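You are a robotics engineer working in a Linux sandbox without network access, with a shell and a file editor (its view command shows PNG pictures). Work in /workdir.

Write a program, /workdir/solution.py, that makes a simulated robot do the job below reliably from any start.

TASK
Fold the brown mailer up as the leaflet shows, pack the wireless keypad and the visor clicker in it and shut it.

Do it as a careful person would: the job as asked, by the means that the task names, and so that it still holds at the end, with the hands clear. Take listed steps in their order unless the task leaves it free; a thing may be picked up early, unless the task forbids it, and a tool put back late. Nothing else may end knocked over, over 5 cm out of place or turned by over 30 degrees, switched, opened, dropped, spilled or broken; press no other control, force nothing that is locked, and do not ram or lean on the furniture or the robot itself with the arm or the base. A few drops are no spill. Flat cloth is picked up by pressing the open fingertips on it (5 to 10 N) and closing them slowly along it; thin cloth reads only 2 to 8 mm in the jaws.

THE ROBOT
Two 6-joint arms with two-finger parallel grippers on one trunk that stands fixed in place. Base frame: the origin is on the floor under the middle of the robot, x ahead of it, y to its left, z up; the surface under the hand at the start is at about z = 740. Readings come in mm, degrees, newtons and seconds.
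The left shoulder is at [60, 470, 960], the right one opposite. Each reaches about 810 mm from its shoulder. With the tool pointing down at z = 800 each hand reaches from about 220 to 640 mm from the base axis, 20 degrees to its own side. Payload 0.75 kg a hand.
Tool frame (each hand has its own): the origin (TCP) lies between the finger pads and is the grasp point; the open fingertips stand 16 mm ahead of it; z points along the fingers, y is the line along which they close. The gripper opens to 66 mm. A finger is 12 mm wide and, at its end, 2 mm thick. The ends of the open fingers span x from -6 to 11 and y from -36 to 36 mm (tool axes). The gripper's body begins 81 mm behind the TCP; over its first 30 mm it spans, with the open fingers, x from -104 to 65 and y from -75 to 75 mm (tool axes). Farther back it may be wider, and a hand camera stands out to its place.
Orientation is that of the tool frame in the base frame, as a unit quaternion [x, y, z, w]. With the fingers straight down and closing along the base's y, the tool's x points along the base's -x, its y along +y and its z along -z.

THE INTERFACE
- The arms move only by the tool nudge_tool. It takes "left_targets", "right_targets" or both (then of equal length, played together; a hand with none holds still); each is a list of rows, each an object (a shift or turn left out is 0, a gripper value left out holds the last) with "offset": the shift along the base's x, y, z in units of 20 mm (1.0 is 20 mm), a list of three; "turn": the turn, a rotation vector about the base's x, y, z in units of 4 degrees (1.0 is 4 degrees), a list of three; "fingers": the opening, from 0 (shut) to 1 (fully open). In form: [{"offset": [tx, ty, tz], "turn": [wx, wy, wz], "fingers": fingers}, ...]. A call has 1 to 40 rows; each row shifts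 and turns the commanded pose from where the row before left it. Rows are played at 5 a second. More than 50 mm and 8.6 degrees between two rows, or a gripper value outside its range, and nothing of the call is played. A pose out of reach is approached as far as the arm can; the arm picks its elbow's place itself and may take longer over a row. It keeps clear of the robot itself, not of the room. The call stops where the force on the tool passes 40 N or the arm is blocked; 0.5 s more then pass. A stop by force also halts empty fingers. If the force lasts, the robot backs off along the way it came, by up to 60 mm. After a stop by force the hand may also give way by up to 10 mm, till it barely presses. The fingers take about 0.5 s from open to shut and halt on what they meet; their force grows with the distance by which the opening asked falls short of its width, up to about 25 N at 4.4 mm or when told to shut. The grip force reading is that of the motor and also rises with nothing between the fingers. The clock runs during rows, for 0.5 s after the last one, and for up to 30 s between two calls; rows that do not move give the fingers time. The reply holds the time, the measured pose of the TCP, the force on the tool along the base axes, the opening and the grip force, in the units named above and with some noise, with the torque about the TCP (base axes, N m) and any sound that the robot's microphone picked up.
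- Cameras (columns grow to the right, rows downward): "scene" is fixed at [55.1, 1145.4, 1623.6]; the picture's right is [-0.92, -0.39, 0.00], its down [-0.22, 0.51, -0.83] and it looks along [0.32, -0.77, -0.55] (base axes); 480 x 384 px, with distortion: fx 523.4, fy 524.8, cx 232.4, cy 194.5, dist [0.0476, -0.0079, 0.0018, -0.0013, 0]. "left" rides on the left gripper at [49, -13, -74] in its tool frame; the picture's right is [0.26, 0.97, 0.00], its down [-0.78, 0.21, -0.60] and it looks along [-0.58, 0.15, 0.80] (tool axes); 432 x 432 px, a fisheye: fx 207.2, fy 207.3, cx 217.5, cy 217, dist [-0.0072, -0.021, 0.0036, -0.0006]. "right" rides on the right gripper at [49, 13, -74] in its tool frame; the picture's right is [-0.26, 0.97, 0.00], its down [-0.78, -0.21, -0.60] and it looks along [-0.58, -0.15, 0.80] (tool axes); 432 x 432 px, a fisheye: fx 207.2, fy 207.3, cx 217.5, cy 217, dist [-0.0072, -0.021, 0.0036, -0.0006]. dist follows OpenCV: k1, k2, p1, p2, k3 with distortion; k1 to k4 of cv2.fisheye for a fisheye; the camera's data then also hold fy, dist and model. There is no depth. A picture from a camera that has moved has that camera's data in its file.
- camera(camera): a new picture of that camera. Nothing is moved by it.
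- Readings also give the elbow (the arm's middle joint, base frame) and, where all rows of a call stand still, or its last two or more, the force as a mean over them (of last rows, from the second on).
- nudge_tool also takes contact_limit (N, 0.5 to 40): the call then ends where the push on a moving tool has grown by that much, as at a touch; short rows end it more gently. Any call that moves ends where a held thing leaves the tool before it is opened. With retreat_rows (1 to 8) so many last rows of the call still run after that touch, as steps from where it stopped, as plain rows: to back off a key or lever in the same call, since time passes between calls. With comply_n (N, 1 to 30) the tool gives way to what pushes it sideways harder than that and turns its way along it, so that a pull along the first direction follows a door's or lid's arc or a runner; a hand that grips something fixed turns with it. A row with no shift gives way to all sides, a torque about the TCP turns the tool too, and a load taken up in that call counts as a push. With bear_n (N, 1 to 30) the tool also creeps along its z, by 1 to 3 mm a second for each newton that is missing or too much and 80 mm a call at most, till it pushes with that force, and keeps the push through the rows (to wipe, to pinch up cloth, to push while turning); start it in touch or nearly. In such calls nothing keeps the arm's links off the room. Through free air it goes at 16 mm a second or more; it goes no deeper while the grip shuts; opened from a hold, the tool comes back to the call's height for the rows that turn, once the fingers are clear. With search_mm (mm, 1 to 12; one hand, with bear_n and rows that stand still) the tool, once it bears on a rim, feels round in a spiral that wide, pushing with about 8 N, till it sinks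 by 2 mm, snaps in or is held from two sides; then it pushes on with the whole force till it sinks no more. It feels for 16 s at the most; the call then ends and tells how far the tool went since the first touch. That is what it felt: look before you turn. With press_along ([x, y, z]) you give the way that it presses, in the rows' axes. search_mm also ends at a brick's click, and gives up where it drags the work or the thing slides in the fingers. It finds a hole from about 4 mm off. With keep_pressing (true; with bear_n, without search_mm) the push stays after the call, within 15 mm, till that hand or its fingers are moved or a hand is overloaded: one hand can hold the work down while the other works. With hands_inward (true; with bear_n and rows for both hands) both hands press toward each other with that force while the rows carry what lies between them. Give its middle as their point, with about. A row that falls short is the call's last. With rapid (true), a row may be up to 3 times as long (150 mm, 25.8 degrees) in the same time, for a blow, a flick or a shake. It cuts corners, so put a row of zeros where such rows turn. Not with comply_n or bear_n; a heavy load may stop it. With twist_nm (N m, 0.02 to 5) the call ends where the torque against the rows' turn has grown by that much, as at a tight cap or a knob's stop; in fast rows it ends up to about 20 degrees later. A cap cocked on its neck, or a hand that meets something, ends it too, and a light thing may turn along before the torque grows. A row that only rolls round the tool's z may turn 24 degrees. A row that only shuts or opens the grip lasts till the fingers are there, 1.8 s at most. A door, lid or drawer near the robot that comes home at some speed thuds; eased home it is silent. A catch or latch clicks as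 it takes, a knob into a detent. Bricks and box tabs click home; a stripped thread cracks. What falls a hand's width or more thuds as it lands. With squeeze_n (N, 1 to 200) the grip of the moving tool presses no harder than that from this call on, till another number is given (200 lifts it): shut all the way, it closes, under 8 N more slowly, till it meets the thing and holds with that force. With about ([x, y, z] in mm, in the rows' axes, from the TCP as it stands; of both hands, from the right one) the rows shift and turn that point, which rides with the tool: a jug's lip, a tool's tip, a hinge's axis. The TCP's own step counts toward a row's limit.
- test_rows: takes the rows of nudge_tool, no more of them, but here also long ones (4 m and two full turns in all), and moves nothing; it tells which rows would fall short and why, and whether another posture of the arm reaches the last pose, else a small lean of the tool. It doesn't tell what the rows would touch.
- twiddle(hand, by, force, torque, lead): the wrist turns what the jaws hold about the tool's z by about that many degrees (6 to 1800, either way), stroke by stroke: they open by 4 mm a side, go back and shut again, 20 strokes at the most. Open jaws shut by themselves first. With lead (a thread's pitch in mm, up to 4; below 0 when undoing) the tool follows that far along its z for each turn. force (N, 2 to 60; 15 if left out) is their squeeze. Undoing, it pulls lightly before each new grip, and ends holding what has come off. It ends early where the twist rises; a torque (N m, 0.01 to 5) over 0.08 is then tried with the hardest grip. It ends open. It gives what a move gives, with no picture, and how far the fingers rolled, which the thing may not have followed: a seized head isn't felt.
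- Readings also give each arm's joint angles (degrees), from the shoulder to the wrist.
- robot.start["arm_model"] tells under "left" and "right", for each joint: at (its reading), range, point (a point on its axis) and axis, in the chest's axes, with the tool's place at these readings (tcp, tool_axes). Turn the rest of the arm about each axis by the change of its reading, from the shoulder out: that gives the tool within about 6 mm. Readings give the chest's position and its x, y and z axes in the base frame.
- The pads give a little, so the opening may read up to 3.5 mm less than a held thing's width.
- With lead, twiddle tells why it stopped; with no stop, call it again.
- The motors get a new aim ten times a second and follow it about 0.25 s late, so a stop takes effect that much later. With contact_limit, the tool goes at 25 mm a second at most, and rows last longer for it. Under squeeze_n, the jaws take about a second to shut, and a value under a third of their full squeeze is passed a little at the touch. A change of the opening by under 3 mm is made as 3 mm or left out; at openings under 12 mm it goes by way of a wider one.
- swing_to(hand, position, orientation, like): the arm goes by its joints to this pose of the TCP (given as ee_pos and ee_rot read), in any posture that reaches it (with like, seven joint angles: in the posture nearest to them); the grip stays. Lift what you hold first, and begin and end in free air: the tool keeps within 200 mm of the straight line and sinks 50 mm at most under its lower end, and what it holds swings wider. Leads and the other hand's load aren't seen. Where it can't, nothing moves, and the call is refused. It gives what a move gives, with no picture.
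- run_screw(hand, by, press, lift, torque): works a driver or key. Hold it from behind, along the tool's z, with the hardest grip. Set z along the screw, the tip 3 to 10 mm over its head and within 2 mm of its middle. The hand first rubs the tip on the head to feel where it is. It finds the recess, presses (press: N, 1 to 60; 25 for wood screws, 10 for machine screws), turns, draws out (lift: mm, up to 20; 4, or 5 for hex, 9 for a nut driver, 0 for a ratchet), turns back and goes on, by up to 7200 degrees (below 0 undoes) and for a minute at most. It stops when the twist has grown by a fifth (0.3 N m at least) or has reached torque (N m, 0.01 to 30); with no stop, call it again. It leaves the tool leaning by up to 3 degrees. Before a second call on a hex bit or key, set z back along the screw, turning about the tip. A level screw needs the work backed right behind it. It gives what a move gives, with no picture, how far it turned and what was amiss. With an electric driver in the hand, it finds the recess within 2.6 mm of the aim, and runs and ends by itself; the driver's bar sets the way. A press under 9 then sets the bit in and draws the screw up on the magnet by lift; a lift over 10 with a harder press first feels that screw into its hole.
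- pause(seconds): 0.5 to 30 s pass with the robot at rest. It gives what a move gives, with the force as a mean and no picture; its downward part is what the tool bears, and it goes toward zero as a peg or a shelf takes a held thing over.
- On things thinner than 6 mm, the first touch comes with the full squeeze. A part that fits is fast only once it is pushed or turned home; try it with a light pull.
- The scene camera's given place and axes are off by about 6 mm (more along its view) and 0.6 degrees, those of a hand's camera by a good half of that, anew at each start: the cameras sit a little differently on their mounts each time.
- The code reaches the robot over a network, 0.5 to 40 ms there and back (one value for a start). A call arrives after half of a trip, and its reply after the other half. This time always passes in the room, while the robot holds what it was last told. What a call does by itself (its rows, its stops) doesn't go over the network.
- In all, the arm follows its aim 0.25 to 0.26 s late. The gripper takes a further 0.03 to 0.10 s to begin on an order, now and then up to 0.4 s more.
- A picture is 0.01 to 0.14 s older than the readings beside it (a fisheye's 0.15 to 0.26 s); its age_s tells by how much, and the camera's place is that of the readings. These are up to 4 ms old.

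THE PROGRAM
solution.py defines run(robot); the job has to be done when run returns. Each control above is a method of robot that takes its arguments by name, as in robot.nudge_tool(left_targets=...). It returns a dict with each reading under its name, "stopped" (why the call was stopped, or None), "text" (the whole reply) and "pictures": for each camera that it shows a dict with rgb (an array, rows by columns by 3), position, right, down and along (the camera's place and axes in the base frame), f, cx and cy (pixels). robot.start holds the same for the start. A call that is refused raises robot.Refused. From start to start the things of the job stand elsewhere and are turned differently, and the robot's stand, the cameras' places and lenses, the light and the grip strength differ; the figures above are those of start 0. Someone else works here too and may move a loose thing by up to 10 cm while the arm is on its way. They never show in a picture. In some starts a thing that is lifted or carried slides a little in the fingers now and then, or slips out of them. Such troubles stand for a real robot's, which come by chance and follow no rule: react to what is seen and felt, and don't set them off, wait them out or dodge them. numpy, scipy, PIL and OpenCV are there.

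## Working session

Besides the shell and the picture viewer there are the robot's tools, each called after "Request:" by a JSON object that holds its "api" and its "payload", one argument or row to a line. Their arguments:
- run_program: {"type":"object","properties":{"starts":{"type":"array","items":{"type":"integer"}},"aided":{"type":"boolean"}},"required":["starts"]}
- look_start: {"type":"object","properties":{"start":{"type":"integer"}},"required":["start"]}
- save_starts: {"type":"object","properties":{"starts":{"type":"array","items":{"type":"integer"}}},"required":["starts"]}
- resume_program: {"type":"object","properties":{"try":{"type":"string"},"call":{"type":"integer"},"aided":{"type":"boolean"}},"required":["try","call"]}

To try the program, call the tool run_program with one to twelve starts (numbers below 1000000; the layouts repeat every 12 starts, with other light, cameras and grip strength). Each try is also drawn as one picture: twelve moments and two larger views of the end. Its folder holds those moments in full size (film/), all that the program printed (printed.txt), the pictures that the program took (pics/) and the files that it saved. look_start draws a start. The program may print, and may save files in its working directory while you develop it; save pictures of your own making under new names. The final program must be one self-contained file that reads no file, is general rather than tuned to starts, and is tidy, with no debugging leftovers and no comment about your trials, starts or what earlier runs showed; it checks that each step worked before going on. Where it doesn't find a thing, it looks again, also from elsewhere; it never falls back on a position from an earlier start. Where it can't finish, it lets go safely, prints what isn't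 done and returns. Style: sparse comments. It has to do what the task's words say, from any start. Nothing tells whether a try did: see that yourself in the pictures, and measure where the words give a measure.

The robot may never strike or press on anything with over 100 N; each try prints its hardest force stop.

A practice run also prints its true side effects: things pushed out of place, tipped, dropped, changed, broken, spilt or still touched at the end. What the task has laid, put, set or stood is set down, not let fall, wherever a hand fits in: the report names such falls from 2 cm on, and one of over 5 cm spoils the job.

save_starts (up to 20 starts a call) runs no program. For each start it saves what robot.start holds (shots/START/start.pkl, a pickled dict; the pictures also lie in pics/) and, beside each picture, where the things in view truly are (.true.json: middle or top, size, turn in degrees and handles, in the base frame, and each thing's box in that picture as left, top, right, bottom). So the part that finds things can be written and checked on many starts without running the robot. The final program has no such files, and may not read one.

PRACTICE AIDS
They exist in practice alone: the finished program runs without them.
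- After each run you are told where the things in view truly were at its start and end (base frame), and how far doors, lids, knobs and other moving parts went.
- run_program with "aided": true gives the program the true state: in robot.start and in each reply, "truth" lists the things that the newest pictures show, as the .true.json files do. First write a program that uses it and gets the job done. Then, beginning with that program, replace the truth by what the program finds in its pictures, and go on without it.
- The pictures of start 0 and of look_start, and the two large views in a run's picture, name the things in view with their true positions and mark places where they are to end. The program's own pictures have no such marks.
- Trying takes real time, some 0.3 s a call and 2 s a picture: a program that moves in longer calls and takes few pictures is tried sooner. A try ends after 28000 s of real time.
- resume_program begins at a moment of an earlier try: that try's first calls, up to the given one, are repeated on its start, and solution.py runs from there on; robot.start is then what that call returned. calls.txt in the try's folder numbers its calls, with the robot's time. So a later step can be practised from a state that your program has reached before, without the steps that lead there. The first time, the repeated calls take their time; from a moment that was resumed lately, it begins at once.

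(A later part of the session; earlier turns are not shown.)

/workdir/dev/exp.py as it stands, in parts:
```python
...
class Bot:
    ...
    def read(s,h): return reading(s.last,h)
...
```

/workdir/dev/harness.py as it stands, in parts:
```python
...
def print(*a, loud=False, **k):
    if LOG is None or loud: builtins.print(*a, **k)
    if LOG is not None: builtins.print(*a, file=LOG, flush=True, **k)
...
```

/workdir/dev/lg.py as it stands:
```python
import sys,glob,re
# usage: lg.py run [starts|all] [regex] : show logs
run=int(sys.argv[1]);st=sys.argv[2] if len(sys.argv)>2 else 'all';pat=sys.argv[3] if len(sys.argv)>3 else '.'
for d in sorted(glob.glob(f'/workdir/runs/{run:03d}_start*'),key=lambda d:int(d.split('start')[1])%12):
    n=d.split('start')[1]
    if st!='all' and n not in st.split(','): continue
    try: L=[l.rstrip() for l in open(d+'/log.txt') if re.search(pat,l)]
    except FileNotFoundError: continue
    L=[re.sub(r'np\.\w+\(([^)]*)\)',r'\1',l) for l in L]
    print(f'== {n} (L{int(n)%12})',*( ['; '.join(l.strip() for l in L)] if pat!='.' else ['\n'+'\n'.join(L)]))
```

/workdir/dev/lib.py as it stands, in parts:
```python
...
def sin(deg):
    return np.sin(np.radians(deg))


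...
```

```bash
cd /workdir; cat src/d_arms.py dev/harness.py dev/x.py dev/e14.py dev/dry.py dev/off.py dev/mk.py
```

```text
# ---------------------------------------------------------------- the arms

STIFFNESS = np.array([2.8, 3.9, 5, 3, 3, 3])  # N m per degree
LAG = np.array([[-0.22, -0.1, -0.55, -0.05, -0.35, -0.25], [0.06, 0.8, 0.0, 0.2, 0.2, 0.15]])  # degrees, each way
SAG = np.array([[0, 0.29, 0, 0.8, 0, 0], [0, 0.13, 0, 0.42, 0, 0]])  # degrees per N m of weight, each way


class Arm:
    """One arm: its calibration, the pose that it is told and the lag of its joints."""

    SPREAD = np.array([3, 3, 3, 4, 4, 4, 8, 8, 6, 3.5, 3.5, 8, 0.35, 0.35, 0.35])

    def __init__(self, hand, reply):
        self.hand = hand
        self.error = np.zeros(15)  # joint zeros, shift of the foot, camera mount
        self.lag = LAG.copy()
        self.way = np.zeros(6)
        self.push = np.zeros(3)  # the force that the fingertips are to exert
        self.opening = 66.0
        self.load = []  # what it carries: solids with their poses in the tool's frame
        self.holding = False  # whether it is keeping the mailer down
        self.lost = False  # whether a stop has left the commanded pose in doubt
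        self.update(reply)
        self.told = self.read
        self.goal = self.q

    def update(self, reply):
        h = self.hand
        self.read = pose(reply[h + "_ee_pos"], Rotation.from_quat(reply[h + "_ee_rot"]).as_matrix())
        self.angles = np.delete(np.array(reply[h + "_joint angles"], float), 2)
        self.width = reply[h + "_grip_width"]
        self.force = np.array(reply.get(h + "_mean force", reply[h + "_ft_force"]), float)

    def corrected(self, read, angles, error):
        nominal, true = forward(self.hand, angles), forward(self.hand, angles + error[:6])
        return pose(read[:3, 3] + (true - nominal)[:3, 3] + error[6:9], true[:3, :3] @ nominal[:3, :3].T @ read[:3, :3])

    @property
    def T(self):
        return self.corrected(self.read, self.angles, self.error)

    @property
    def q(self):
        found = self.postures(self.T)
        return min(found, key=lambda q: np.abs(q - self.angles).sum()) if found else self.angles

    @property
    def target(self):
        return self.pose_at(self.goal)

    def pose_at(self, q):
        return shifted(forward(self.hand, q + self.error[:6]), self.error[6:9])

    def postures(self, T):
        return [q - self.error[:6] for q in postures(self.hand, shifted(T, -self.error[6:9]))]

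    def solve(self, T, margin=2.0):
        """The joint readings for a true pose, with the wrist bent down and clear of its singularity."""
        for q in self.postures(T)[:1]:
            if q[4] > 8 + margin and np.all(q > Q_LOW + margin) and np.all(q < Q_HIGH - margin):
                return q
        return None

    def stiffness(self):
        """Newtons per millimetre at the fingertips."""
        T, points, axes = chain(self.hand, self.goal)
        levers = np.cross(axes, at(T, TIP) - points)
        return inv(np.radians(levers.T / STIFFNESS) @ levers / 1000 + 0.3 * np.eye(3))

    def lead(self, q, way):
        T, points, axes = chain(self.hand, q)
        masses = ((0.9, 1, points[1:3].mean(0)), (0.8, 2, points[3]), (0.2, 3, points[4]), (0.8, 5, at(T, (0, 0, -110))))
        weight = sum(9.81e-3 * kg * np.cross(points - p, axes)[:, 2] * (np.arange(6) <= last) for kg, last, p in masses)
        lag = self.lag + SAG * weight
        load = np.cross(axes, at(T, TIP) - points) @ self.push / 1000 / STIFFNESS
        told = q + load + np.where(way == 0, lag.mean(0), np.where(way < 0, lag[0], lag[1]))
        return forward(self.hand, np.clip(told, Q_LOW + 0.5, Q_HIGH - 0.5))


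def rows_between(A, B):
    return int(max(norm(B[:3, 3] - A[:3, 3]) / 48, norm(turn_of(B @ inv(A))) / 8.3)) + 1


class Hands:
    """Moves both arms in true coordinates."""

    def __init__(self, robot):
        self.robot, self.reply, self.clicks = robot, robot.start, 0
        self.arms = {h: Arm(h, robot.start) for h in HANDS}

    def __getitem__(self, hand):
        return self.arms[hand]

    def take(self, reply):
        self.reply = reply
        self.clicks += reply["text"].count("click")
        for arm in self.arms.values():
            arm.update(reply)

    def swing(self, hand, q):
        arm = self[hand]
        T = arm.lead(q, np.zeros(6))
        try:
            self.take(self.robot.swing_to(hand=hand, position=T[:3, 3].tolist(), like=np.insert(q, 2, 0).tolist(),
                                          orientation=Rotation.from_matrix(T[:3, :3]).as_quat().tolist()))
        except self.robot.Refused:
            return False
        arm.told, arm.goal, arm.way, arm.lost = T, q, np.zeros(6), False
        return True

    def send(self, told, still=0, openings=(), **options):
        """Plays lists of commanded poses, going on where card slipping off a finger has ended a call."""
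        first, count = 0, max(map(len, told.values()))
        for _ in range(8):
            rows, owners, now = {h: [] for h in told}, [], {h: self[h].told for h in told}
            for i in range(first, count):
                to = {h: path[min(i, len(path) - 1)] for h, path in told.items()}
                n = max(rows_between(now[h], to[h]) for h in told)
                for h in told:
                    self[h].opening = float(openings[h][i]) if h in openings else self[h].opening
                    rows[h] += n * [{"offset": ((to[h] - now[h])[:3, 3] / (20 * n)).tolist(),
                                     "turn": (turn_of(to[h] @ inv(now[h])) / (4 * n)).tolist(),
                                     "fingers": self[h].opening / 66}]
                now, owners = to, owners + n * [i]
            ended = self.play({h: rows[h] + still * [{"fingers": self[h].opening / 66}] for h in told}, options)
            if ended is None:
                for h in told:
                    self[h].told = now[h]
                return self.ease()
            first = owners[min(ended, len(owners) - 1)]
        raise Trouble("the hands keep being stopped")

    def play(self, rows, options):
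        """Returns the number of the row in which the rows ended early, if they did."""
        for i in range(0, max(map(len, rows.values())), 40):
            before = {h: self[h].read for h in HANDS}
            self.take(self.robot.nudge_tool(**{h + "_targets": r[i:i + 40] for h, r in rows.items()}, **options))
            if "out of reach" in self.reply["text"] or self.reply["stopped"] and "left the tool" not in self.reply["text"]:
                self.lose_track()
            if self.reply["stopped"]:
                for h in HANDS:
                    self.take_up(h, None if h in rows else before[h])
                row = re.search(r"in row (\d+)", self.reply["text"])
                return i + (int(row[1]) - 1 if row else 39)
        return None

    def take_up(self, hand, before):
        """A stop sets both commanded poses to the measured ones; an idle hand is put back as it was."""
        arm = self[hand]
        arm.lost = True
        if before is None:
            push, arm.push = arm.push, np.zeros(3)
            arm.told, arm.push = arm.lead(arm.q, np.zeros(6)), push
        elif arm.push.any():
            step = {"offset": ((arm.told - before)[:3, 3] / 60).tolist(), "turn": (turn_of(arm.told @ inv(before)) / 12).tolist()}
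            self.take(self.robot.nudge_tool(**{hand + "_targets": 3 * [step]}))

    def lose_track(self):
        for arm in self.arms.values():
            arm.goal, arm.way, arm.push, arm.holding, arm.lost = arm.q, np.zeros(6), np.zeros(3), False, True
            arm.told = arm.lead(arm.goal, arm.way)
        raise Trouble("a hand is blocked")

    def ease(self):
        """A press grows as it lasts; this keeps a holding hand's well under the force that stops the robot."""
        for h, arm in self.arms.items():
            if arm.holding and norm(arm.force) > 31 and arm.push[2] < -9:
                arm.push = arm.push + min(norm(arm.force) - 27, 8) / 1.3 * UP
                self.send({h: [arm.lead(arm.goal, arm.way)]})

    def wait(self, seconds):
        for _ in range(int(np.ceil(seconds / 4))):
            self.take(self.robot.pause(seconds=min(seconds, 4)))
            if self.reply["stopped"]:
                self.lose_track()
            self.ease()

    def run(self, paths, still=0, pushes=(), **options):
        """Follows lists of joint readings, leading each joint by its friction. Pushes are forces along the way."""
        told = {}
        for h, path in paths.items():
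            arm, told[h] = self[h], []
            last = arm.goal
            for i, q in enumerate(path):
                arm.push = pushes[h][i] if h in pushes else arm.push
                moved = np.abs(q - last) > 0.08
                arm.way = np.where(moved, np.sign(q - last), arm.way)
                last = np.where(moved, q, last)
                told[h].append(arm.lead(q, arm.way))
            arm.goal = path[-1]
        self.send(told, still, **options)

    def joint_path(self, hand, poses):
        path = [self[hand].solve(T, 0.5) for T in poses]
        if any(q is None for q in path):
            raise Trouble(f"the {hand} arm cannot reach")
        return path

    def line(self, hand, T, step=15.0, start=None):
        A = self[hand].target if start is None else start
        n = int(max(norm((T - A)[:3, 3]) / step, norm(turn_of(T @ inv(A))) / min(6.0, step))) + 1
        return [between(A, T, (i + 1) / n) for i in range(n)]

    def follow(self, hand, poses, still=0, **options):
        self.run({hand: self.joint_path(hand, poses)}, still, **options)

    def move(self, hand, T, step=15.0, still=0, **options):
        self.follow(hand, self.line(hand, T, step), still, **options)

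    def arc(self, hand, q, start=None):
        start = self[hand].goal if start is None else start
        n = int(np.max(np.abs(q - start) * (1.8, 1.8, 1.8, 1, 1, 1)) / 7) + 1
        return [start + (q - start) * (i + 1) / n for i in range(n)]

    def miss(self, hand):
        return norm(at(self[hand].T, TIP) - at(self[hand].target, TIP))

    def settle(self, hand, within=1.0, tries=5):
        """Works the friction out of a hand that is in free air."""
        arm = self[hand]
        for _ in range(tries):
            if norm(arm.force) > 25:
                raise Trouble(f"the {hand} hand meets something")
            if self.miss(hand) < within or norm(arm.force) > 19:
                break
            miss = arm.goal - arm.q
            for j in np.flatnonzero(arm.way):
                k = int(arm.way[j] > 0)
                arm.lag[k, j] += np.clip(0.8 * miss[j], -0.7, 0.7) * (j not in (3, 5))
            arm.lag = np.clip(arm.lag, LAG - 1.2, LAG + 1.2)
            arm.way = np.where(np.abs(miss) > (0.05, 0.06, 0.07, 0.3, 0.15, 0.5), np.sign(miss), 0)
            self.send({hand: [arm.lead(arm.goal, arm.way)]}, 1)
        arm.way = np.zeros(6)
        self.send({hand: [arm.lead(arm.goal, arm.way)]})

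    def touch(self, hand, way=-UP, most=16):
        """Creeps on till the fingertips are held back. Returns whether they were."""
        arm, start = self[hand], self[hand].target
        for step in range(2, most + 1, 2):
            self.follow(hand, [shifted(start, step * way)])
            if (at(arm.target, TIP) - at(arm.T, TIP)) @ way > 2.8:
                return True
        return False

    def press(self, hand, newtons, holding=False):
        """Bears down where the hand is now."""
        arm = self[hand]
        arm.goal, arm.way, arm.push, arm.holding = arm.q, np.array([0, np.sign(newtons), 0, 0, 0, 0]), -newtons * UP, holding
        self.send({hand: [between(arm.told, arm.lead(arm.goal, arm.way), t) for t in (0.5, 1)]}, 1)

    def grip(self, hand, opening, **options):
        self[hand].opening = opening
        self.send({hand: [self[hand].told]}, 3, **options)
        return self[hand].width

    def look(self, camera):
        view = View(self.robot.camera(camera=camera)["pictures"][camera])
        view.camera = camera
        if camera in HANDS:
            arm = self[camera]
            view.read, view.angles = arm.read, arm.angles
            view.T = self.camera_pose(view, arm.error)
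        return view

    def camera_pose(self, view, error):
        tool = self[view.camera].corrected(view.read, view.angles, error)
        return tool @ inv(view.read) @ view.given @ small(error[9:])
# ---- dev harness
import os, pickle, threading, time, sys, builtins, traceback
np.set_printoptions(precision=1, suppress=True, linewidth=200)
ODDS = 30
LOG = None
def print(*a, loud=False, **k):
    if LOG is None or loud: builtins.print(*a, **k)
    if LOG is not None: builtins.print(*a, file=LOG, flush=True, **k)
class Spy:
    """wraps the robot: watchdog, call count, truth, picture log"""
    def __init__(s, robot):
        s.r = robot; s.start = robot.start; s.Refused = robot.Refused; s.n = 0; s.truth = {}; s.t = time.time(); s.log = []; s.last = robot.start; s.odd = 0
        s.note(robot.start)
        def dog():
            while True:
                time.sleep(5)
                if time.time() - s.t > 400: builtins.print('WATCHDOG', flush=True); os._exit(3)
        threading.Thread(target=dog, daemon=True).start()
    def note(s, r):
        for t in r.get('truth', []) or []: s.truth[t['name'].replace('brown mailer ', '')] = dict(t, call=s.n)
    def __getattr__(s, name):
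        def f(**kw):
            try: r = getattr(s.r, name)(**kw)
            except s.Refused as e: print(f'  [{s.n}] REFUSED', str(e)[:200]); raise
            s.n += 1; s.t = time.time(); s.note(r); assert s.n < 6000
            if name != 'camera' and name != 'test_rows':
                s.last = r
                with open('forces.txt', 'a') as g: g.write(f"{s.n} {r['time']:.0f} {name[:5]} {''.join(h[0] for h in HANDS if h + '_targets' in kw)} " + ' | '.join(f"{np.array(r[h + '_ee_pos'])} F {np.array(r[h + '_ft_force'])} {norm(r[h + '_ft_force']):.0f} w {r[h + '_grip_width']}" for h in HANDS) + ' ' + '>'.join(f.name for f in traceback.extract_stack()[-6:-1]) + '\n')
                odd = [l for l in r['text'].split('\n') if l.split(':')[0].replace(' ', '_') not in KNOWN and 'joints allow' not in l and 'stops so far' not in l]
                if odd: print(f'  [{s.n}] ODD', '; '.join(odd)[:170]); s.odd += bool(r['stopped']); assert s.odd < ODDS, 'too odd'
            return r
        return f
    def M(s):
        m = s.truth['brown mailer']; return on_table(*m['centre'][:2], m['yaw'])
    def angles(s, since=-99):
        return {SHORT(k): t['now'] for k, t in s.truth.items() if 'now' in t and t['call'] > since}
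    def brief(s):
        if 'brown mailer' not in s.truth: return ''
        m = s.truth['brown mailer']
        now = {'box': f"{m['centre'][0]:.0f},{m['centre'][1]:.0f},{m['yaw']:.0f}", **{ABBR(SHORT(k)): round(t['now']) for k, t in sorted(s.truth.items()) if 'now' in t}}
        old = s.__dict__.get('shown', {}); s.shown = now
        return (f"TILT {m['tilt']} " if m.get('tilt') else '') + ' '.join(f'{k}={v}' for k, v in now.items() if v != old.get(k, 0))
def SHORT(k): return k.replace(' wall top', ' top').replace(' wall', '').replace('lid wing', 'wing').replace(' flap', '')
def ABBR(k): return k.replace('left ', 'L').replace('right ', 'R').replace('front ear', 'fe').replace('back ear', 'be')
KNOWN = {'time', 'chest_position', 'chest_axes'} | {h + '_' + k for h in HANDS for k in ('ee_pos', 'ee_rot', 'ft_force', 'moment', 'grip_width', 'finger_force', 'joint_angles', 'elbow', 'mean_force')}
def state(W, h, tip=TIP):
    a = W.hands[h]; Mi = inv(W.frame)
    return f"{h[0]} tip {at(Mi @ a.T, tip)} aim {at(Mi @ a.target, tip)} F {Mi[:3,:3] @ a.force} w {a.width}"
def caller(depth=2): return sys._getframe(depth).f_code.co_name
class Dev(Job):
    G = None; TRUE = False
    def keep(self, V, tag, **kw):
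        R = self.hands.robot; aided = 'brown mailer' in R.truth
        if self.G is None and aided: self.G = self.M @ inv(R.M())
        rec = dict(tag=tag, n=R.n, views=[(v.camera, v.n, v.T) for v in V], M=self.M, angles=dict(self.angles), worker=self.worker, true=R.angles(V[0].n - 1), stale=R.angles(), trueM=self.G @ R.M() if aided else None,
                   arms={h: (self.hands[h].q, self.hands[h].width, self.hands[h].error) for h in HANDS}, items={k: R.truth[k] for k in ('wireless keypad', 'visor clicker') if k in R.truth}, G=self.G, **kw)
        with open('sees.pkl', 'ab') as f: pickle.dump(rec, f)
        return rec
    def views(self, *a):
        V = super().views(*a); self.seen = V
        return V
    def failed(self, e):
        print('   ^ at', self.hands.robot.n, [f.name for f in traceback.extract_tb(e.__traceback__)][1:])
        self.fails = getattr(self, 'fails', 0) + 1; assert self.fails < 14, 'too many failures'
        self.snap('failed', ('left', 'right', 'scene'))
    def snap(self, tag, cams=None):
        H = self.hands; V = [H.look(c) for c in cams or (self.worker, 'scene')]
        for v in V:
            if v.camera == 'scene' and self.scene is not None: v.T = self.scene
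        self.keep(V, tag, free=()); print(f'[{H.robot.n}] {tag}:', H.robot.brief(), '|', state(self, self.worker)); mark(self)
    def see(self, *free, **kw):
        R = self.hands.robot; before = self.M, dict(self.angles); err = None
        try: super().see(*free, **kw)
        except Trouble as e:
            if 'to be seen' not in str(e): raise
            err = e
        now = self.M, self.angles; self.M, self.angles = before
        rec = self.keep(self.seen, caller(), free=[self.named(n) for n in free], kw=kw, got=now, share=self.share, contents=dict(self.contents), obstacles={k: v[1] for k, v in self.obstacles.items()}); self.M, self.angles = now
        off = {k: a for k, a in rec['true'].items() if abs(self.angles.get(k, 0) - a) > (13 if k.split()[-1] in ('top', 'inner', 'ear') else 5)}
        D = np.eye(4) if rec['trueM'] is None else inv(rec['trueM']) @ self.M
        print(f'[{R.n}] {caller()}:', R.brief(), '| saw', ' '.join(f'{ABBR(self.named(n))}={self.angle(n):.0f}' for n in free), f'{self.share:.2f}',
              'OFF ' + ' '.join(f'{ABBR(k)}={self.angles.get(k, 0):.0f}/{a:.0f}' for k, a in off.items()) if off else '', f'FIT {D[:2,3]} {heading(D[:,0]):.1f}' if norm(D[:2,3]) > 3.5 or abs(heading(D[:,0])) > 1.7 else '')
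        if rec['trueM'] is not None:
            assert R.truth['brown mailer'].get('tilt', 0) < 40, 'box tipped'
            bad = {k: a for k, a in off.items() if abs(self.angles.get(k, 0) - a) > 22}
            if self.TRUE and (bad or err or norm(D[:2, 3]) > 9): print('  CORRECTED'); self.angles.update(rec['true']); self.M = rec['trueM']; err = None
        mark(self)
        if err: raise err
    def see_blank(self):
        super().see_blank(); R = self.hands.robot
        if 'brown mailer' in R.truth: self.G = self.M @ inv(R.M())
def mark(W, name=None):
    R = W.hands.robot; n = R.n + W.base; os.makedirs('m', exist_ok=True)
    d = {k: v for k, v in W.__dict__.items() if k not in ('hands', 'obstacles', 'seen', 'base')}
    pickle.dump(dict(arms={h: {k: v for k, v in W.hands[h].__dict__.items() if k != 'load'} for h in HANDS}, n=n, world=d, obstacles={k: v[1] for k, v in W.obstacles.items()}, truth=R.truth, clicks=W.hands.clicks), open(f'm/{n}.pkl', 'wb'))
    if name: print(f'MARK {name} call {n} t {R.last["time"]:.0f} cpu {time.process_time():.0f}')
_look = Hands.look
def look(self, camera):
    v = _look(self, camera); v.n = self.robot.n; return v
Hands.look = look
def begin(robot, path=None, quiet=True, cls=None):
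    global LOG
    if quiet: LOG = open('log.txt', 'w')
    R = Spy(robot); H = Hands(R); W = (cls or Dev)(H); W.base = 0
    import re; W.start = int((re.findall(r'start(\d+)', os.getcwd()) or [-1])[-1]); print(os.getcwd())
    if path:
        C = pickle.load(open(path, 'rb')); W.base = C['n']; W.__dict__.update(C['world']); H.clicks = C['clicks']
        for h in HANDS: H[h].__dict__.update(C['arms'][h]); H[h].lag = np.clip(H[h].lag, LAG - 1.2, LAG + 1.2)
        W.obstacles = {k: (BLOCKS.get(k, ROUND_LEAFLET), T) for k, T in C['obstacles'].items()}
        R.truth = {k: dict(t, call=-9) for k, t in C['truth'].items()}; R.n = W.base; W.base = 0
    return R, H, W
def play(W, first=0, last=99):
    R = W.hands.robot
    for k, step in enumerate(W.steps()):
        if first <= k <= last:
            try: ok = W.attempt(*step)
            except Exception as e:
                print(traceback.format_exc()[-900:]); print(f'CRASH {e!r} in', [f.name for f in traceback.extract_tb(e.__traceback__)][1:], loud=True); ok = False
            if not ok: print(f'FAILED step {k} {step[0]} at call {R.n + W.base} t {R.last["time"]:.0f}', loud=True); return False
            mark(W, str(k))
    print(f'done, t {R.last["time"]:.0f} cpu {time.process_time():.0f} stops {R.odd} retries {getattr(W, "fails", 0)}', loud=True); return True
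def inbox(W, name):
    R = W.hands.robot; t = R.truth[{'clicker': 'visor clicker', 'keypad': 'wireless keypad'}[name]]
    return at(inv(R.M()), t['centre']), round(wrap(t['yaw'] - R.truth['brown mailer']['yaw'])), t.get('tilt'), t['call']
def run(robot):
    R,H,W=begin(robot)
    play(W)
def run(robot):
    R,H,W=begin(robot,'/workdir/runs/066_start81/m/553.pkl')
    play(W,7,7)
# dry run with perfect kinematics: python3 dev/dry.py RUN START [first last] [-r]
import sys;sys.path.insert(0,'/workdir/dev')
exec(open('/workdir/dev/lib.py').read());exec(open('/workdir/dev/harness.py').read())
import glob
class Bot:
    Refused=type('Refused',(Exception,),{})
    def __init__(s,C): s.T={h:forward(h,PARK) for h in HANDS};s.w={h:66. for h in HANDS};s.t=0;s.n=0;s.pics=0;s.thick=0;s.start=s.reply()
    def reply(s):
        r={'time':s.t,'text':'','stopped':None};s.n+=1
        for h in HANDS:
            q=postures(h,s.T[h])
            if not q: builtins.print('   !! commanded out of reach',h,s.T[h][:3,3]);q=[s.q[h]]
            s.__dict__.setdefault('q',{})[h]=q[0]
            r.update({h+'_ee_pos':s.T[h][:3,3],h+'_ee_rot':Rotation.from_matrix(s.T[h][:3,:3]).as_quat(),h+'_joint angles':np.insert(q[0],2,0),h+'_grip_width':max(s.w[h],s.thick),h+'_ft_force':[0,0,0]})
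        return r
    def nudge_tool(s,**k):
        for h in HANDS:
            for row in k.get(h+'_targets',[]):
                assert norm(row.get('offset',0))*20<=50 and norm(row.get('turn',0))*4<=8.6 and 0<=row.get('fingers',0)<=1,row
                s.T[h]=pose(s.T[h][:3,3]+20*np.array(row.get('offset',(0,0,0))),turn(4*np.array(row.get('turn',(0,0,0))))@s.T[h][:3,:3]);s.w[h]=66*row.get('fingers',s.w[h]/66)
        s.t+=.5+.2*max(len(k.get(h+'_targets',[])) for h in HANDS);return s.reply()
    def swing_to(s,hand,position,orientation,like): s.T[hand]=pose(position,Rotation.from_quat(orientation).as_matrix());return s.reply()
    def pause(s,seconds): s.t+=seconds;return s.reply()
Arm.lead=lambda s,q,way: forward(s.hand,q)
Hands.touch=lambda s,*a,**k: True
_grip=Hands.grip
def grip(s,hand,o,**k):
    c=sys._getframe(1).f_code.co_name;loc=sys._getframe(1).f_locals;w=_grip(s,hand,o,**k)
    if o==0 and c in('pick','carry'): s[hand].width=w=ITEMS[loc['name']][0][0]-1.5
    if o==0 and c=='move_to': w=9
    if c=='seat_side': s.clicks+=2
    return w
Hands.grip=grip
_move=Hands.move
def move(s,hand,*a,**k):
    w=s[hand].width;_move(s,hand,*a,**k)
    if sys._getframe(1).f_code.co_name=='pick': s[hand].width=w
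Hands.move=move
def look(s,c): s.robot.pics+=1;return None
Hands.look=look
weigh=lambda *a: None
fit_mailer=lambda views,priors,spread: (priors[0],.8)
def find_item(name,views,around=None,radius=150,raised=0.):
    if raised:
        x,y=W.fake.setdefault(name,[(PACKING[name][0],8),(PACKING[name][0],-25)] if name=='clicker' else [(6,20),(6,27)]).pop(0) if W.fake.get(name,1) else (6,27)
        return np.r_[at(W.M,(x,y,0))[:2],0]
    T=W.obstacles[name][1];return np.r_[T[:2,3],heading(T[:,0])]
class Dry(Job):
    fake={}
    def snap(s,*a): pass
    def failed(s,e): print('   ^',[f.name for f in traceback.extract_tb(e.__traceback__)][1:])
    def see_blank(s): s.hands.robot.pics+=4
    def hook(s,crease,way,*a):
        super().hook(crease,way,*a);s.angles[s.named({(0,1):'back',(0,-1):'front',(1,0):'right outer'}[tuple(way[:2])])]={1:8,-1:25,0:20}[way[1]]
_run=Hands.run
NEAR={}
def run_(s,paths,*a,**k):
    for h,path in paths.items():
        for q in path[::2]+path[-1:]:
            P=surface(arm_parts(s[h],q));g=LEAFLET.gap(W.obstacles['leaflet'][1],P)
            if g<10:
                key='>'.join(f.name for f in traceback.extract_stack()[-5:-1] if f.name not in('attempt','dry'));NEAR[key]=min(NEAR.get(key,99),round(g))
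    _run(s,paths,*a,**k)
Hands.run=run_
def dry(run,start,first=1,last=99,recover=False,tweak=None):
    global W,H,R
    f=min(glob.glob(f'/workdir/runs/{run:03d}_start{start}/m/*.pkl'),key=lambda f:int(f.split('/')[-1][:-4]));C=pickle.load(open(f,'rb'))
    R=Bot(C);H=Hands(R);W=Dry(H);W.fake={};W.M,W.table=C['world']['M'],C['world']['table'];W.obstacles={k:(BLOCKS.get(k,ROUND_LEAFLET),T) for k,T in C['obstacles'].items()}
    for g in sorted(glob.glob(os.path.dirname(f)+'/*.pkl'),key=lambda f:int(f.split('/')[-1][:-4]))[1:3]:
        for k,T in pickle.load(open(g,'rb'))['obstacles'].items(): W.obstacles.setdefault(k,(BLOCKS.get(k),T))
    for h in HANDS: H[h].error=C['arms'][h]['error'];H[h].goal=H[h].q
    for k,step in enumerate(W.steps()):
        if first<=k<=last:
            if tweak: tweak(k)
            t=time.process_time();ok=W.attempt(*step);print(f'-- {k} {step[0]} ok={ok} t={R.t:.0f} calls={R.n} pics={R.pics} cpu={time.process_time()-t:.1f}')
            if NEAR: print('   NEAR',NEAR);NEAR.clear()
            if not ok: break
            if recover: W.recover()
if __name__=='__main__':
    for st in sys.argv[2].split(','): print('=====',st);dry(int(sys.argv[1]),st,recover='-r' in sys.argv)
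import sys;sys.path.insert(0,'/workdir/dev')
exec(open('/workdir/dev/lib.py').read());exec(open('/workdir/dev/harness.py').read())
class Fake:
    start=pickle.load(open('/workdir/shots/55/start.pkl','rb'));Refused=Exception
H=Hands(Fake);W=Folder(H);W.M=on_table(370,-25,-90)
for h in HANDS: H[h].goal=PARK.copy()
def put(h,T,opening=0):
    H[h].goal=H[h].solve(W.placed(T),3);H[h].opening=opening;assert H[h].goal is not None
def detail(h,steps,opening=0,touch=()):
    room=W.room(h)
    for T,st in steps:
        q=H[h].solve(W.placed(T),3)
        if q is None: print(st,'unreachable',H[h].postures(W.placed(T))[:1]);continue
        P=arm_parts(H[h],q,opening);F=W.frames(**st)
        g={n:(gap_to(P[:2],at(F[n],CARD_POINTS[n])),gap_to(P[2:],at(F[n],CARD_POINTS[n]))) for n in PANELS}
        print({ABBR(k):round(v) for k,v in st.items()},'room %.0f'%room(P),'q',q.round(),' '.join(f'{ABBR(n)}:{a:.0f}/{b:.0f}' for n,(a,b) in g.items() if min(a,b)<14))
def rank(h,options,plan,opening=0,touch=(),n=8):
    room=W.room(h);r=sorted([(W.rate(h,plan(o),opening,touch,room),i,o) for i,o in enumerate(options)],key=lambda t:(-t[0],t[1]))
    print(h,' '.join(f'{o}:{g:.0f}' for g,i,o in r[:n]));return r[0][2]
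from itertools import product
from scipy.optimize import differential_evolution as de
W.M=on_table(378,-25,-90)
def hold_pose(x,y,t,hd,ro,z=3.): return tip_against(np.array([x,y,z]),-UP,lean(t,hd,ro))
def design(bounds,make,holder='left',it=20,pop=8,cost=lambda v:0,cap=16):
    """make(v) -> (holder pose, holder touch, [(steps, opening, touch)...])"""
    h=OTHER[holder]
    def score(v,show=False):
        T,ht,strokes=make(v);H[h].goal=PARK;g=30
        if T is not None:
            states=[(T,st) for steps,_,_ in strokes for _,st in steps]
            g=W.rate(holder,states,0,ht)
            if show: detail(holder,[states[0],states[-1]])
            if g<-50: return 100
            put(holder,T)
        else: H[holder].goal=PARK
        for steps,w,touch in strokes:
            g=min(g,W.rate(h,steps,w,touch))
            if show: detail(h,steps,w)
        return -max(min(g,cap+.1*(g-cap)),-90)+cost(v)
    r=de(score,bounds,maxiter=it,popsize=pop,seed=1,polish=False,tol=0);print('best',r.x.round(),round(-r.fun,1));score(r.x,True);return r.x
def load(path,cls=None):
    global H,W
    R,H,W=begin(Fake,path,quiet=False,cls=cls);return W
def here(h,opening=None):
    detail(h,[(W.planned(H[h].target),{})],H[h].opening if opening is None else opening)
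import sys,glob
s=''.join(open(f).read() for f in sorted(glob.glob('/workdir/src/*.py')))
open('/workdir/dev/lib.py','w').write(s)
if len(sys.argv)>1: s+='\n'+open('/workdir/dev/harness.py').read()+'\n'+open(sys.argv[1]).read()
open('/workdir/solution.py','w').write(s)
compile(s,'solution.py','exec')
```

```bash
cd /workdir; python3 dev/lg.py 74 103 | tail -90 | cut -c1-220
```

```text
[324] failed:  | r tip [224.5 -35.5 210.7] aim [224.3 -35.5 212. ] F [ 0.7  0.4 -1.4] w 66.1
[330] recover:  | saw back=67 Rbe=8 0.81
[339] recover:  | saw back=68 Rbe=6 0.80
slide [-125.    0.    3.] [125.   0.   3.] (0, 0)
  slid [array([-0.6,  1.8, -0.1]), array([ 0.8, -1.4, -0.1])]
[376] move_to: box=391,-25,-91 back=67 | saw  0.78
[390] back_wall:  | saw  0.74
  [399] ODD stopped in row 5 (right hand): the held thing left the tool; the commanded pose is now the measured one
[411] back_wall: box=387,-27,-93 back=68 lid=0 | saw back=68 Rbe=7 0.72
MARK 2 call 413 t 653 cpu 49
[426] front_wall: box=387,-28,-93 | saw  0.80
  hook z 0.5 in -1.1 up -4.5 6.0
[442] lift: box=388,-28,-92 back=67 front=25 | saw front=23 0.80
[459] front_wall: box=389,-29,-92 | saw front=25 0.70
[477] front_wall: box=389,-28,-92 front=95 Lfe=-42 Rfe=-42 | saw front=95 Lfe=-41 Rfe=-41 back=67 0.79
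MARK 3 call 477 t 762 cpu 52
[489] hold_middle: box=390,-28,-92 | saw  0.75
[503] ear: back=60 Lbe=83 | saw Lbe=83 Lfe=-41 back=60 0.77
[517] ear: box=390,-27,-92 front=90 Lfe=83 Ltop=0 | saw Lbe=83 Lfe=85 front=90 0.77
MARK 4 call 517 t 838 cpu 54
[533] hold_middle:  | saw  0.73
[550] ear: back=58 Rbe=86 | saw Rbe=85 Rfe=-41 back=59 0.74
[567] ear: front=88 Rbe=85 Rfe=88 | saw Rbe=85 Rfe=87 front=87 0.73
MARK 5 call 567 t 930 cpu 57
  hook z 1.3 in 0.3 up -1.3 6.0
[584] lift: box=390,-28,-92 Rinner=-1 Router=1 Rtop=-1 | saw Router=1 Rtop=-1 Rinner=-1 0.74
  hook z 1.2 in 0.6 up -0.3 6.0
[602] lift: box=390,-27,-92 | saw Router=1 Rtop=-1 Rinner=-1 0.74
  hook z 1.1 in 0.5 up -1.2 6.0
[617] lift: Rinner=0 Router=0 Rtop=0 | saw Router=1 Rtop=-1 Rinner=-0 0.74
  hook z 1.2 in 0.4 up -1.1 6.0
[636] lift:  | saw Router=1 Rtop=-2 Rinner=0 0.74
Trying to roll the right side wall in: the right side wall does not lift
   ^ at 636 ['side_wall', 'raise_side']
[639] failed:  | r tip [225.5 -41.5 211.6] aim [225.9 -42.  211.9] F [-3.5  4.8 -0.7] w 66.1
[645] recover:  | saw Router=2 Rtop=-3 Rinner=6 back=59 0.74
[653] recover:  | saw Router=1 Rtop=-3 Rinner=3 back=60 0.85
[671] hold_middle: box=391,-29,-92 | saw  0.73
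  hook z 1.2 in 0.1 up -3.1 6.0
[690] lift: box=391,-28,-92 Rinner=-1 Router=1 Rtop=-1 | saw Router=2 Rtop=-3 Rinner=2 0.73
  hook z 1.5 in -6.0 up -6.9 6.0
[706] lift: box=391,-29,-92 Rinner=0 Router=0 Rtop=0 | saw Router=1 Rtop=-3 Rinner=1 0.74
  hook z 1.3 in -6.0 up -8.7 6.0
[726] lift:  | saw Router=1 Rtop=-3 Rinner=1 0.73
  hook z 1.2 in 1.1 up -0.7 6.0
[746] lift: Rinner=-1 Router=1 Rtop=-1 | saw Router=1 Rtop=-3 Rinner=1 0.74
Trying to roll the right side wall in: the right side wall does not lift
   ^ at 746 ['side_wall', 'raise_side']
[749] failed:  | r tip [226.3 -43.  211. ] aim [225.3 -42.7 212. ] F [-3.4  5.2 -0.8] w 66.1
[755] recover:  | saw Router=2 Rtop=-3 Rinner=0 back=58 0.76
[763] recover:  | saw Router=1 Rtop=-3 Rinner=2 back=59 0.83
[775] hold_middle:  | saw  0.72
  hook z 1.2 in 0.7 up -1.3 6.0
[795] lift:  | saw Router=1 Rtop=-3 Rinner=2 0.72
  hook z 1.4 in 0.2 up -1.6 6.0
[813] lift: Rinner=0 Router=0 Rtop=0 | saw Router=0 Rtop=-2 Rinner=1 0.73
  hook z 1.4 in 0.9 up -0.7 6.0
[833] lift: box=392,-29,-91 Router=11 Rtop=-1 | saw Router=13 Rtop=-3 Rinner=-2 0.72
[854] raise_side: box=392,-28,-91 Rbe=86 Rinner=1 Router=50 Rtop=4 | saw Router=50 Rtop=1 Rinner=4 0.71
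[862] curl: front=87 Rbe=91 Rfe=89 Rinner=3 Router=86 Rtop=56 | r tip [85.9 -0.6 69.6] aim [83.5 -0.  65.7] F [-0.8 -0.5  7.2] w 0.0
[877] curl_side: box=392,-29,-91 Rbe=86 Rfe=88 Rinner=2 Router=51 Rtop=30 | saw Router=51 Rtop=23 Rinner=8 back=60 front=87 0.85
[903] u5: box=393,-25,-90 back=83 Lbe=79 Lfe=82 Rbe=90 Rfe=90 Rinner=73 Router=90 Rtop=72 | r tip [68.4 -9.5 28.7] aim [72.2 -8.  25. ] F [ 4.4 -2.5  2.7] w 38.0
  [904] ODD stopped in row 7 (right hand): the held thing left the tool; the commanded pose is now the measured one
[909] close: box=393,-29,-90 back=82 front=86 Lbe=72 Rinner=113 Rtop=67 | r tip [87.2 -9.1 26. ] aim [85.5 -8.  26.2] F [ 0.9 -1.3 -0.1] w 8.6
[914] S10: box=393,-30,-90 Rinner=111 Rtop=69 | r tip [87.9 -9.4 15.1] aim [87.2 -9.1 18.4] F [-4.4  3.  10.7] w 9.4
[920] S15: Rinner=110 Rtop=70 | r tip [87.7 -9.8  8.4] aim [87.2 -9.1 12.7] F [ 4.  -0.4 16.7] w 9.2
[926] S200:  | r tip [ 87.6 -10.2   8.4] aim [87.2 -9.1 12.7] F [-6.2  4.3  6.8] w 8.6
[938] side_wall: box=389,-46,-89 back=69 Lbe=67 Linner=1 Ltop=1 Rbe=86 Rfe=89 Rinner=66 Router=87 Rtop=42 | saw Router=51 Rtop=48 Rinner=58 0.83
Trying to roll the right side wall in: the right side wall does not lock
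   ^ at 938 ['side_wall']
[941] failed:  | r tip [206.2 -45.  211.2] aim [206.9 -44.5 212. ] F [-2.1  5.8  0. ] w 65.5
[947] recover:  | saw Router=52 Rtop=51 Rinner=53 back=70 0.79 OFF Rinner=53/66
[956] recover: Rfe=88 Router=52 | saw Router=52 Rtop=46 Rinner=60 back=71 0.84
The mailer stays where it is: the hands cannot slide the mailer
Trying to roll the right side wall in: the right arm cannot reach
   ^ at 970 ['side_wall', 'roll_side', 'reach', 'joint_path']
[973] failed: box=388,-46,-90 back=92 Lbe=62 Rbe=88 | r tip [226.4 -44.4 211.4] aim [225.8 -42.8 212. ] F [-0.7  2.7 -0.8] w 65.5
[979] recover: back=68 Lbe=67 Rbe=86 | saw Router=52 Rtop=57 Rinner=50 back=70 0.76 OFF Rinner=50/66
[988] recover: Router=51 | saw Router=51 Rtop=46 Rinner=61 back=70 0.86
The mailer stays where it is: the hands cannot slide the mailer
Trying to roll the right side wall in: the right arm cannot reach
   ^ at 1001 ['side_wall', 'roll_side', 'reach', 'joint_path']
[1004] failed: box=388,-46,-91 back=92 Lbe=64 Rbe=88 | r tip [226.5 -42.6 213.9] aim [226.4 -41.9 212. ] F [-0.9  2.2 -0.7] w 65.5
[1010] recover: back=68 Lbe=67 Rbe=86 | saw Router=52 Rtop=49 Rinner=58 back=70 0.74
[1019] recover:  | saw Router=51 Rtop=45 Rinner=61 back=70 0.85
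The mailer stays where it is: the hands cannot slide the mailer
Trying to roll the right side wall in: the right arm cannot reach
   ^ at 1031 ['side_wall', 'roll_side', 'reach', 'joint_path']
[1034] failed: box=388,-46,-92 back=88 Lbe=60 | r tip [227.1 -42.8 213.3] aim [226.4 -42.4 212. ] F [-0.5  2.4 -0.9] w 65.5
FAILED step 6 roll the right side wall in at call 1034 t 1574
```

```bash
cd /workdir; cat dev/hk.py; cat > dev/hk2.py <<'E'
import sys,glob,re
for run in sys.argv[1].split(','):
  for d in sorted(glob.glob(f'/workdir/runs/{int(run):03d}_start*'),key=lambda d:int(d.split('start')[-1])):
    try: L=open(d+'/log.txt').read().split('\n')
    except: continue
    out=[];step=0
    for i,l in enumerate(L):
        m=re.match(r'MARK (\d+)',l)
        if m: step=int(m[1])+1; out.append('|') if step in (6,7) else None
        if l.startswith('  hook') and step in (6,7):
            nx=next((x for x in L[i+1:i+4] if 'lift:' in x),'')
            s=re.search(r'saw .outer=(-?\d+) .top=(-?\d+) .inner=(-?\d+)',nx)
            f=l.split()
            ok=s and (60.8*__import__('math').sin(int(s[1])/57.3)+58.7*__import__('math').sin((int(s[1])+int(s[2])+int(s[3]))/57.3))>14
            out.append(f"{'OK' if ok else 'x'}({f[2]},{f[4]},{f[6]})")
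    print(d.split('/')[-1],' '.join(out))
E
python3 dev/hk2.py 66,72,74
```

```text
import sys,glob,re
for run in sys.argv[1:]:
    T={}
    for d in sorted(glob.glob(f'/workdir/runs/{int(run):03d}_start*'),key=lambda d:int(d.split('start')[1])%12):
        L=open(d+'/log.txt').read().split('\n');n=d.split('start')[1]
        for i,l in enumerate(L):
            if 'hook z' in l:
                nx=next((x for x in L[i+1:i+4] if 'lift:' in x),None)
                if not nx: continue
                m=re.search(r'saw (\w+)=(-?\d+)',nx);z,inn,up=re.search(r'z (\S+) in (\S+) up (\S+)',l).groups()
                T.setdefault(m[1],{}).setdefault(n,[]).append(f'{m[2]}(z{float(z):.0f},{float(up):.0f})')
    for k,v in T.items(): print(run,k,'; '.join(f'{n}: '+' '.join(x) for n,x in v.items()))
066_start72 | OK(1.7,-0.9,-2.5) | x(1.5,0.3,-3.1) x(1.5,-6.0,-10.8) x(1.3,0.4,-2.2) x(1.2,0.4,-3.4) x(1.2,0.8,-3.6) x(1.4,1.0,-4.5) OK(1.4,-2.6,-7.2)
066_start73 | x(-0.2,-0.8,-3.3) x(-0.7,-0.5,-3.3) OK(-0.5,-0.7,-2.3) | x(6.0,-6.0,-9.5) x(-4.0,-0.3,-3.6) OK(-4.0,-5.1,-10.0)
066_start74 | x(0.3,-0.4,-3.8) OK(0.3,-0.3,-3.6) | x(-4.0,-1.6,-4.7) OK(-4.0,-5.7,-10.4)
066_start75 | x(0.4,-1.7,-5.6) OK(0.2,-1.8,-4.4) | OK(-4.0,-0.6,-2.7)
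066_start76 | OK(1.7,0.4,-2.5) | OK(0.8,-0.9,-3.6)
066_start77 | x(0.5,-0.2,-4.2) x(0.4,-0.2,-3.7) x(0.3,-0.0,-2.2) x(0.3,-0.6,-4.0) OK(0.5,-0.2,-3.6) | x(1.1,-0.9,-4.7) x(1.0,-1.1,-4.0) x(0.9,-0.9,-3.7) OK(0.8,-1.6,-5.2)
066_start78 | OK(0.3,-0.3,-2.8)
066_start79 | x(1.4,-0.7,-2.1) OK(1.5,-0.8,-2.3)
066_start80 | OK(-4.0,-0.7,-2.8) | x(0.4,-0.8,-5.1) x(0.4,-1.0,-5.1) x(0.5,-0.9,-4.5) x(0.5,-0.8,-5.3) OK(0.5,-3.5,-7.8)
066_start81 | OK(-0.5,-1.8,-4.4) | x(-0.5,-1.0,-3.5) x(-0.4,-0.5,-2.9) x(-0.4,-0.8,-3.6) x(-0.6,-0.6,-4.1) x(-0.4,-0.3,-3.9) x(-0.6,-0.9,-4.3) x(-0.7,-1.3,-5.1) OK(-0.6,-3.6,-9.1)
066_start82 | x(-0.2,-0.4,-3.9) x(-0.6,-0.1,-5.4) OK(-0.5,-0.3,-3.5) | OK(-4.0,-1.2,-5.2)
066_start83 | OK(0.5,-0.2,-3.1) | x(1.5,0.4,-1.7) x(1.2,1.1,-1.1) OK(1.0,1.5,-0.9)
072_start84 | x(1.4,-1.2,-5.2) x(5.7,-6.0,-5.7) OK(1.6,-1.6,-3.1) | x(1.1,0.2,-2.9) OK(1.1,0.3,-2.5)
072_start85 | OK(-0.4,-0.1,-1.3) | OK(-4.0,-2.1,-3.7)
072_start86 | x(0.2,-1.0,-3.0) OK(0.3,-1.4,-3.0) | OK(-4.0,-1.0,-3.4)
072_start87 | x(0.4,-1.5,-5.3) OK(0.4,-1.8,-3.9)
072_start88 | x(1.4,-1.6,-4.5) OK(1.5,-1.8,-3.7) | x(0.8,0.6,-1.9) x(0.6,0.6,-2.0) x(1.0,0.4,-0.1) OK(0.7,-0.5,-1.5)
072_start89 | OK(0.7,-0.7,-3.5) | x(0.7,-0.1,-3.3) x(0.6,0.3,-4.4) OK(0.9,0.4,-3.4)
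072_start90 | x(0.2,-0.3,-1.8) OK(0.2,-0.6,-3.3) | x(1.3,-0.5,-4.0) OK(1.4,-0.7,-2.6)
072_start91 | x(1.3,-1.6,-4.1) x(1.3,-1.5,-4.8) OK(1.3,-1.4,-4.2)
072_start92 | OK(-4.0,-0.6,-3.5) | x(0.9,-0.4,-3.9) x(0.8,-0.5,-3.3) x(0.6,-0.5,-3.4) OK(0.6,-0.9,-4.2)
072_start93 
072_start94 | x(-0.5,-2.0,-7.4) OK(-0.6,-1.6,-4.0) | OK(-4.0,-2.2,-5.0)
072_start95 | x(1.2,-0.7,-4.5) x(1.1,-1.1,-5.1) x(1.0,-0.6,-5.3) x(1.2,-0.7,-3.9) x(1.2,-1.0,-5.2) OK(1.1,-1.7,-6.4) | x(0.7,-0.0,-2.1) x(0.7,-0.3,-3.1) x(0.8,-0.5,-1.7) OK(0.8,-0.0,-1.5)
074_start96 | OK(1.7,-0.8,-3.8) | OK(1.2,-0.4,-3.6)
074_start97 | x(-0.6,-1.0,-2.2) OK(-0.5,-1.5,-3.3) | OK(-4.0,-1.5,-3.6)
074_start98 | OK(0.3,-1.3,-3.5) | OK(-4.0,-0.9,-3.4)
074_start99 | x(0.6,-0.7,-2.4) OK(0.4,-0.9,-2.8) | OK(-4.0,-1.3,-3.7)
074_start100 | x(1.5,-0.9,-4.1) x(1.4,-0.9,-4.4) x(1.5,-0.8,-4.8) x(1.2,-1.1,-4.5) x(1.5,-1.0,-4.7) x(1.2,-0.8,-4.5) OK(1.2,-1.2,-4.9) | x(0.5,0.8,-0.8) x(0.8,0.6,-2.1) x(0.4,0.7,-2.6) x(0.7,0.6,-3.7) OK(0.7,0.7,-2.3)
074_start101 | x(0.7,-0.4,-4.6) x(0.5,-0.4,-0.8) x(0.7,-0.5,-3.1) x(0.6,-0.2,-3.2) OK(0.7,-0.5,-3.4) | x(1.3,-0.8,-3.8) x(1.3,0.1,-1.9) x(1.3,0.0,-1.8) x(1.2,-0.4,-4.3) x(1.2,-0.3,-1.5) x(1.2,0.3,-3.6) x(1.2,-0.4,-2.9) OK(1.4,0.0,-5.6)
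074_start102 | x(-0.2,-1.5,-5.1) x(-0.2,-1.4,-2.4) x(-0.2,-1.6,-3.2) x(-0.3,-1.5,-5.0) x(-0.3,-1.6,-5.4) x(-0.3,-1.6,-3.6) x(-0.2,-1.3,-3.6) x(-0.2,-1.4,-4.1) x(-0.4,-1.5,-5.1) x(-0.1,-1.6,-4.0) x(-0.1,-1.6,-4.1) OK(-0.3,-1.6,-3.1) | x(1.9,0.2,-4.4) OK(2.0,-0.1,-4.4)
074_start103 | x(1.3,0.3,-1.3) x(1.2,0.6,-0.3) x(1.1,0.5,-1.2) x(1.2,0.4,-1.1) x(1.2,0.1,-3.1) x(1.5,-6.0,-6.9) x(1.3,-6.0,-8.7) x(1.2,1.1,-0.7) x(1.2,0.7,-1.3) x(1.4,0.2,-1.6) OK(1.4,0.9,-0.7)
074_start104 | x(-4.0,1.5,-1.6) x(-4.0,2.0,-0.9) x(-4.0,1.8,-0.3) x(-4.0,1.5,-1.0) x(-4.0,0.2,-3.3) OK(-4.0,0.5,-1.3) | x(0.8,0.1,-5.1) OK(0.6,0.1,-3.2)
074_start105 | x(-0.4,-2.4,-3.7) x(-0.7,-2.3,-6.5) x(-0.6,-1.9,-4.0) x(-0.6,-2.1,-6.7) x(-0.6,-2.0,-2.9) x(-0.6,-1.8,-6.3) OK(-0.6,-1.9,-4.3) | x(-0.6,-0.9,-2.8) x(-0.9,-0.6,-4.5) x(-0.7,-0.5,-2.6) OK(-0.8,-0.6,-4.7)
074_start106 | x(-0.0,-1.5,-6.3) x(-0.2,-1.7,-5.1) x(-0.1,-1.8,-4.4) x(-0.1,-1.4,-3.9) x(-0.3,-1.8,-4.8) x(-0.2,-1.5,-4.6) OK(-0.4,-1.6,-3.9) | OK(-4.0,-1.3,-2.9)
074_start107 | x(-0.0,-0.4,-4.6) x(-0.1,-0.7,-5.0) OK(0.1,-0.2,-3.7) | x(0.5,0.6,-1.4) OK(0.6,0.6,-1.6)
```

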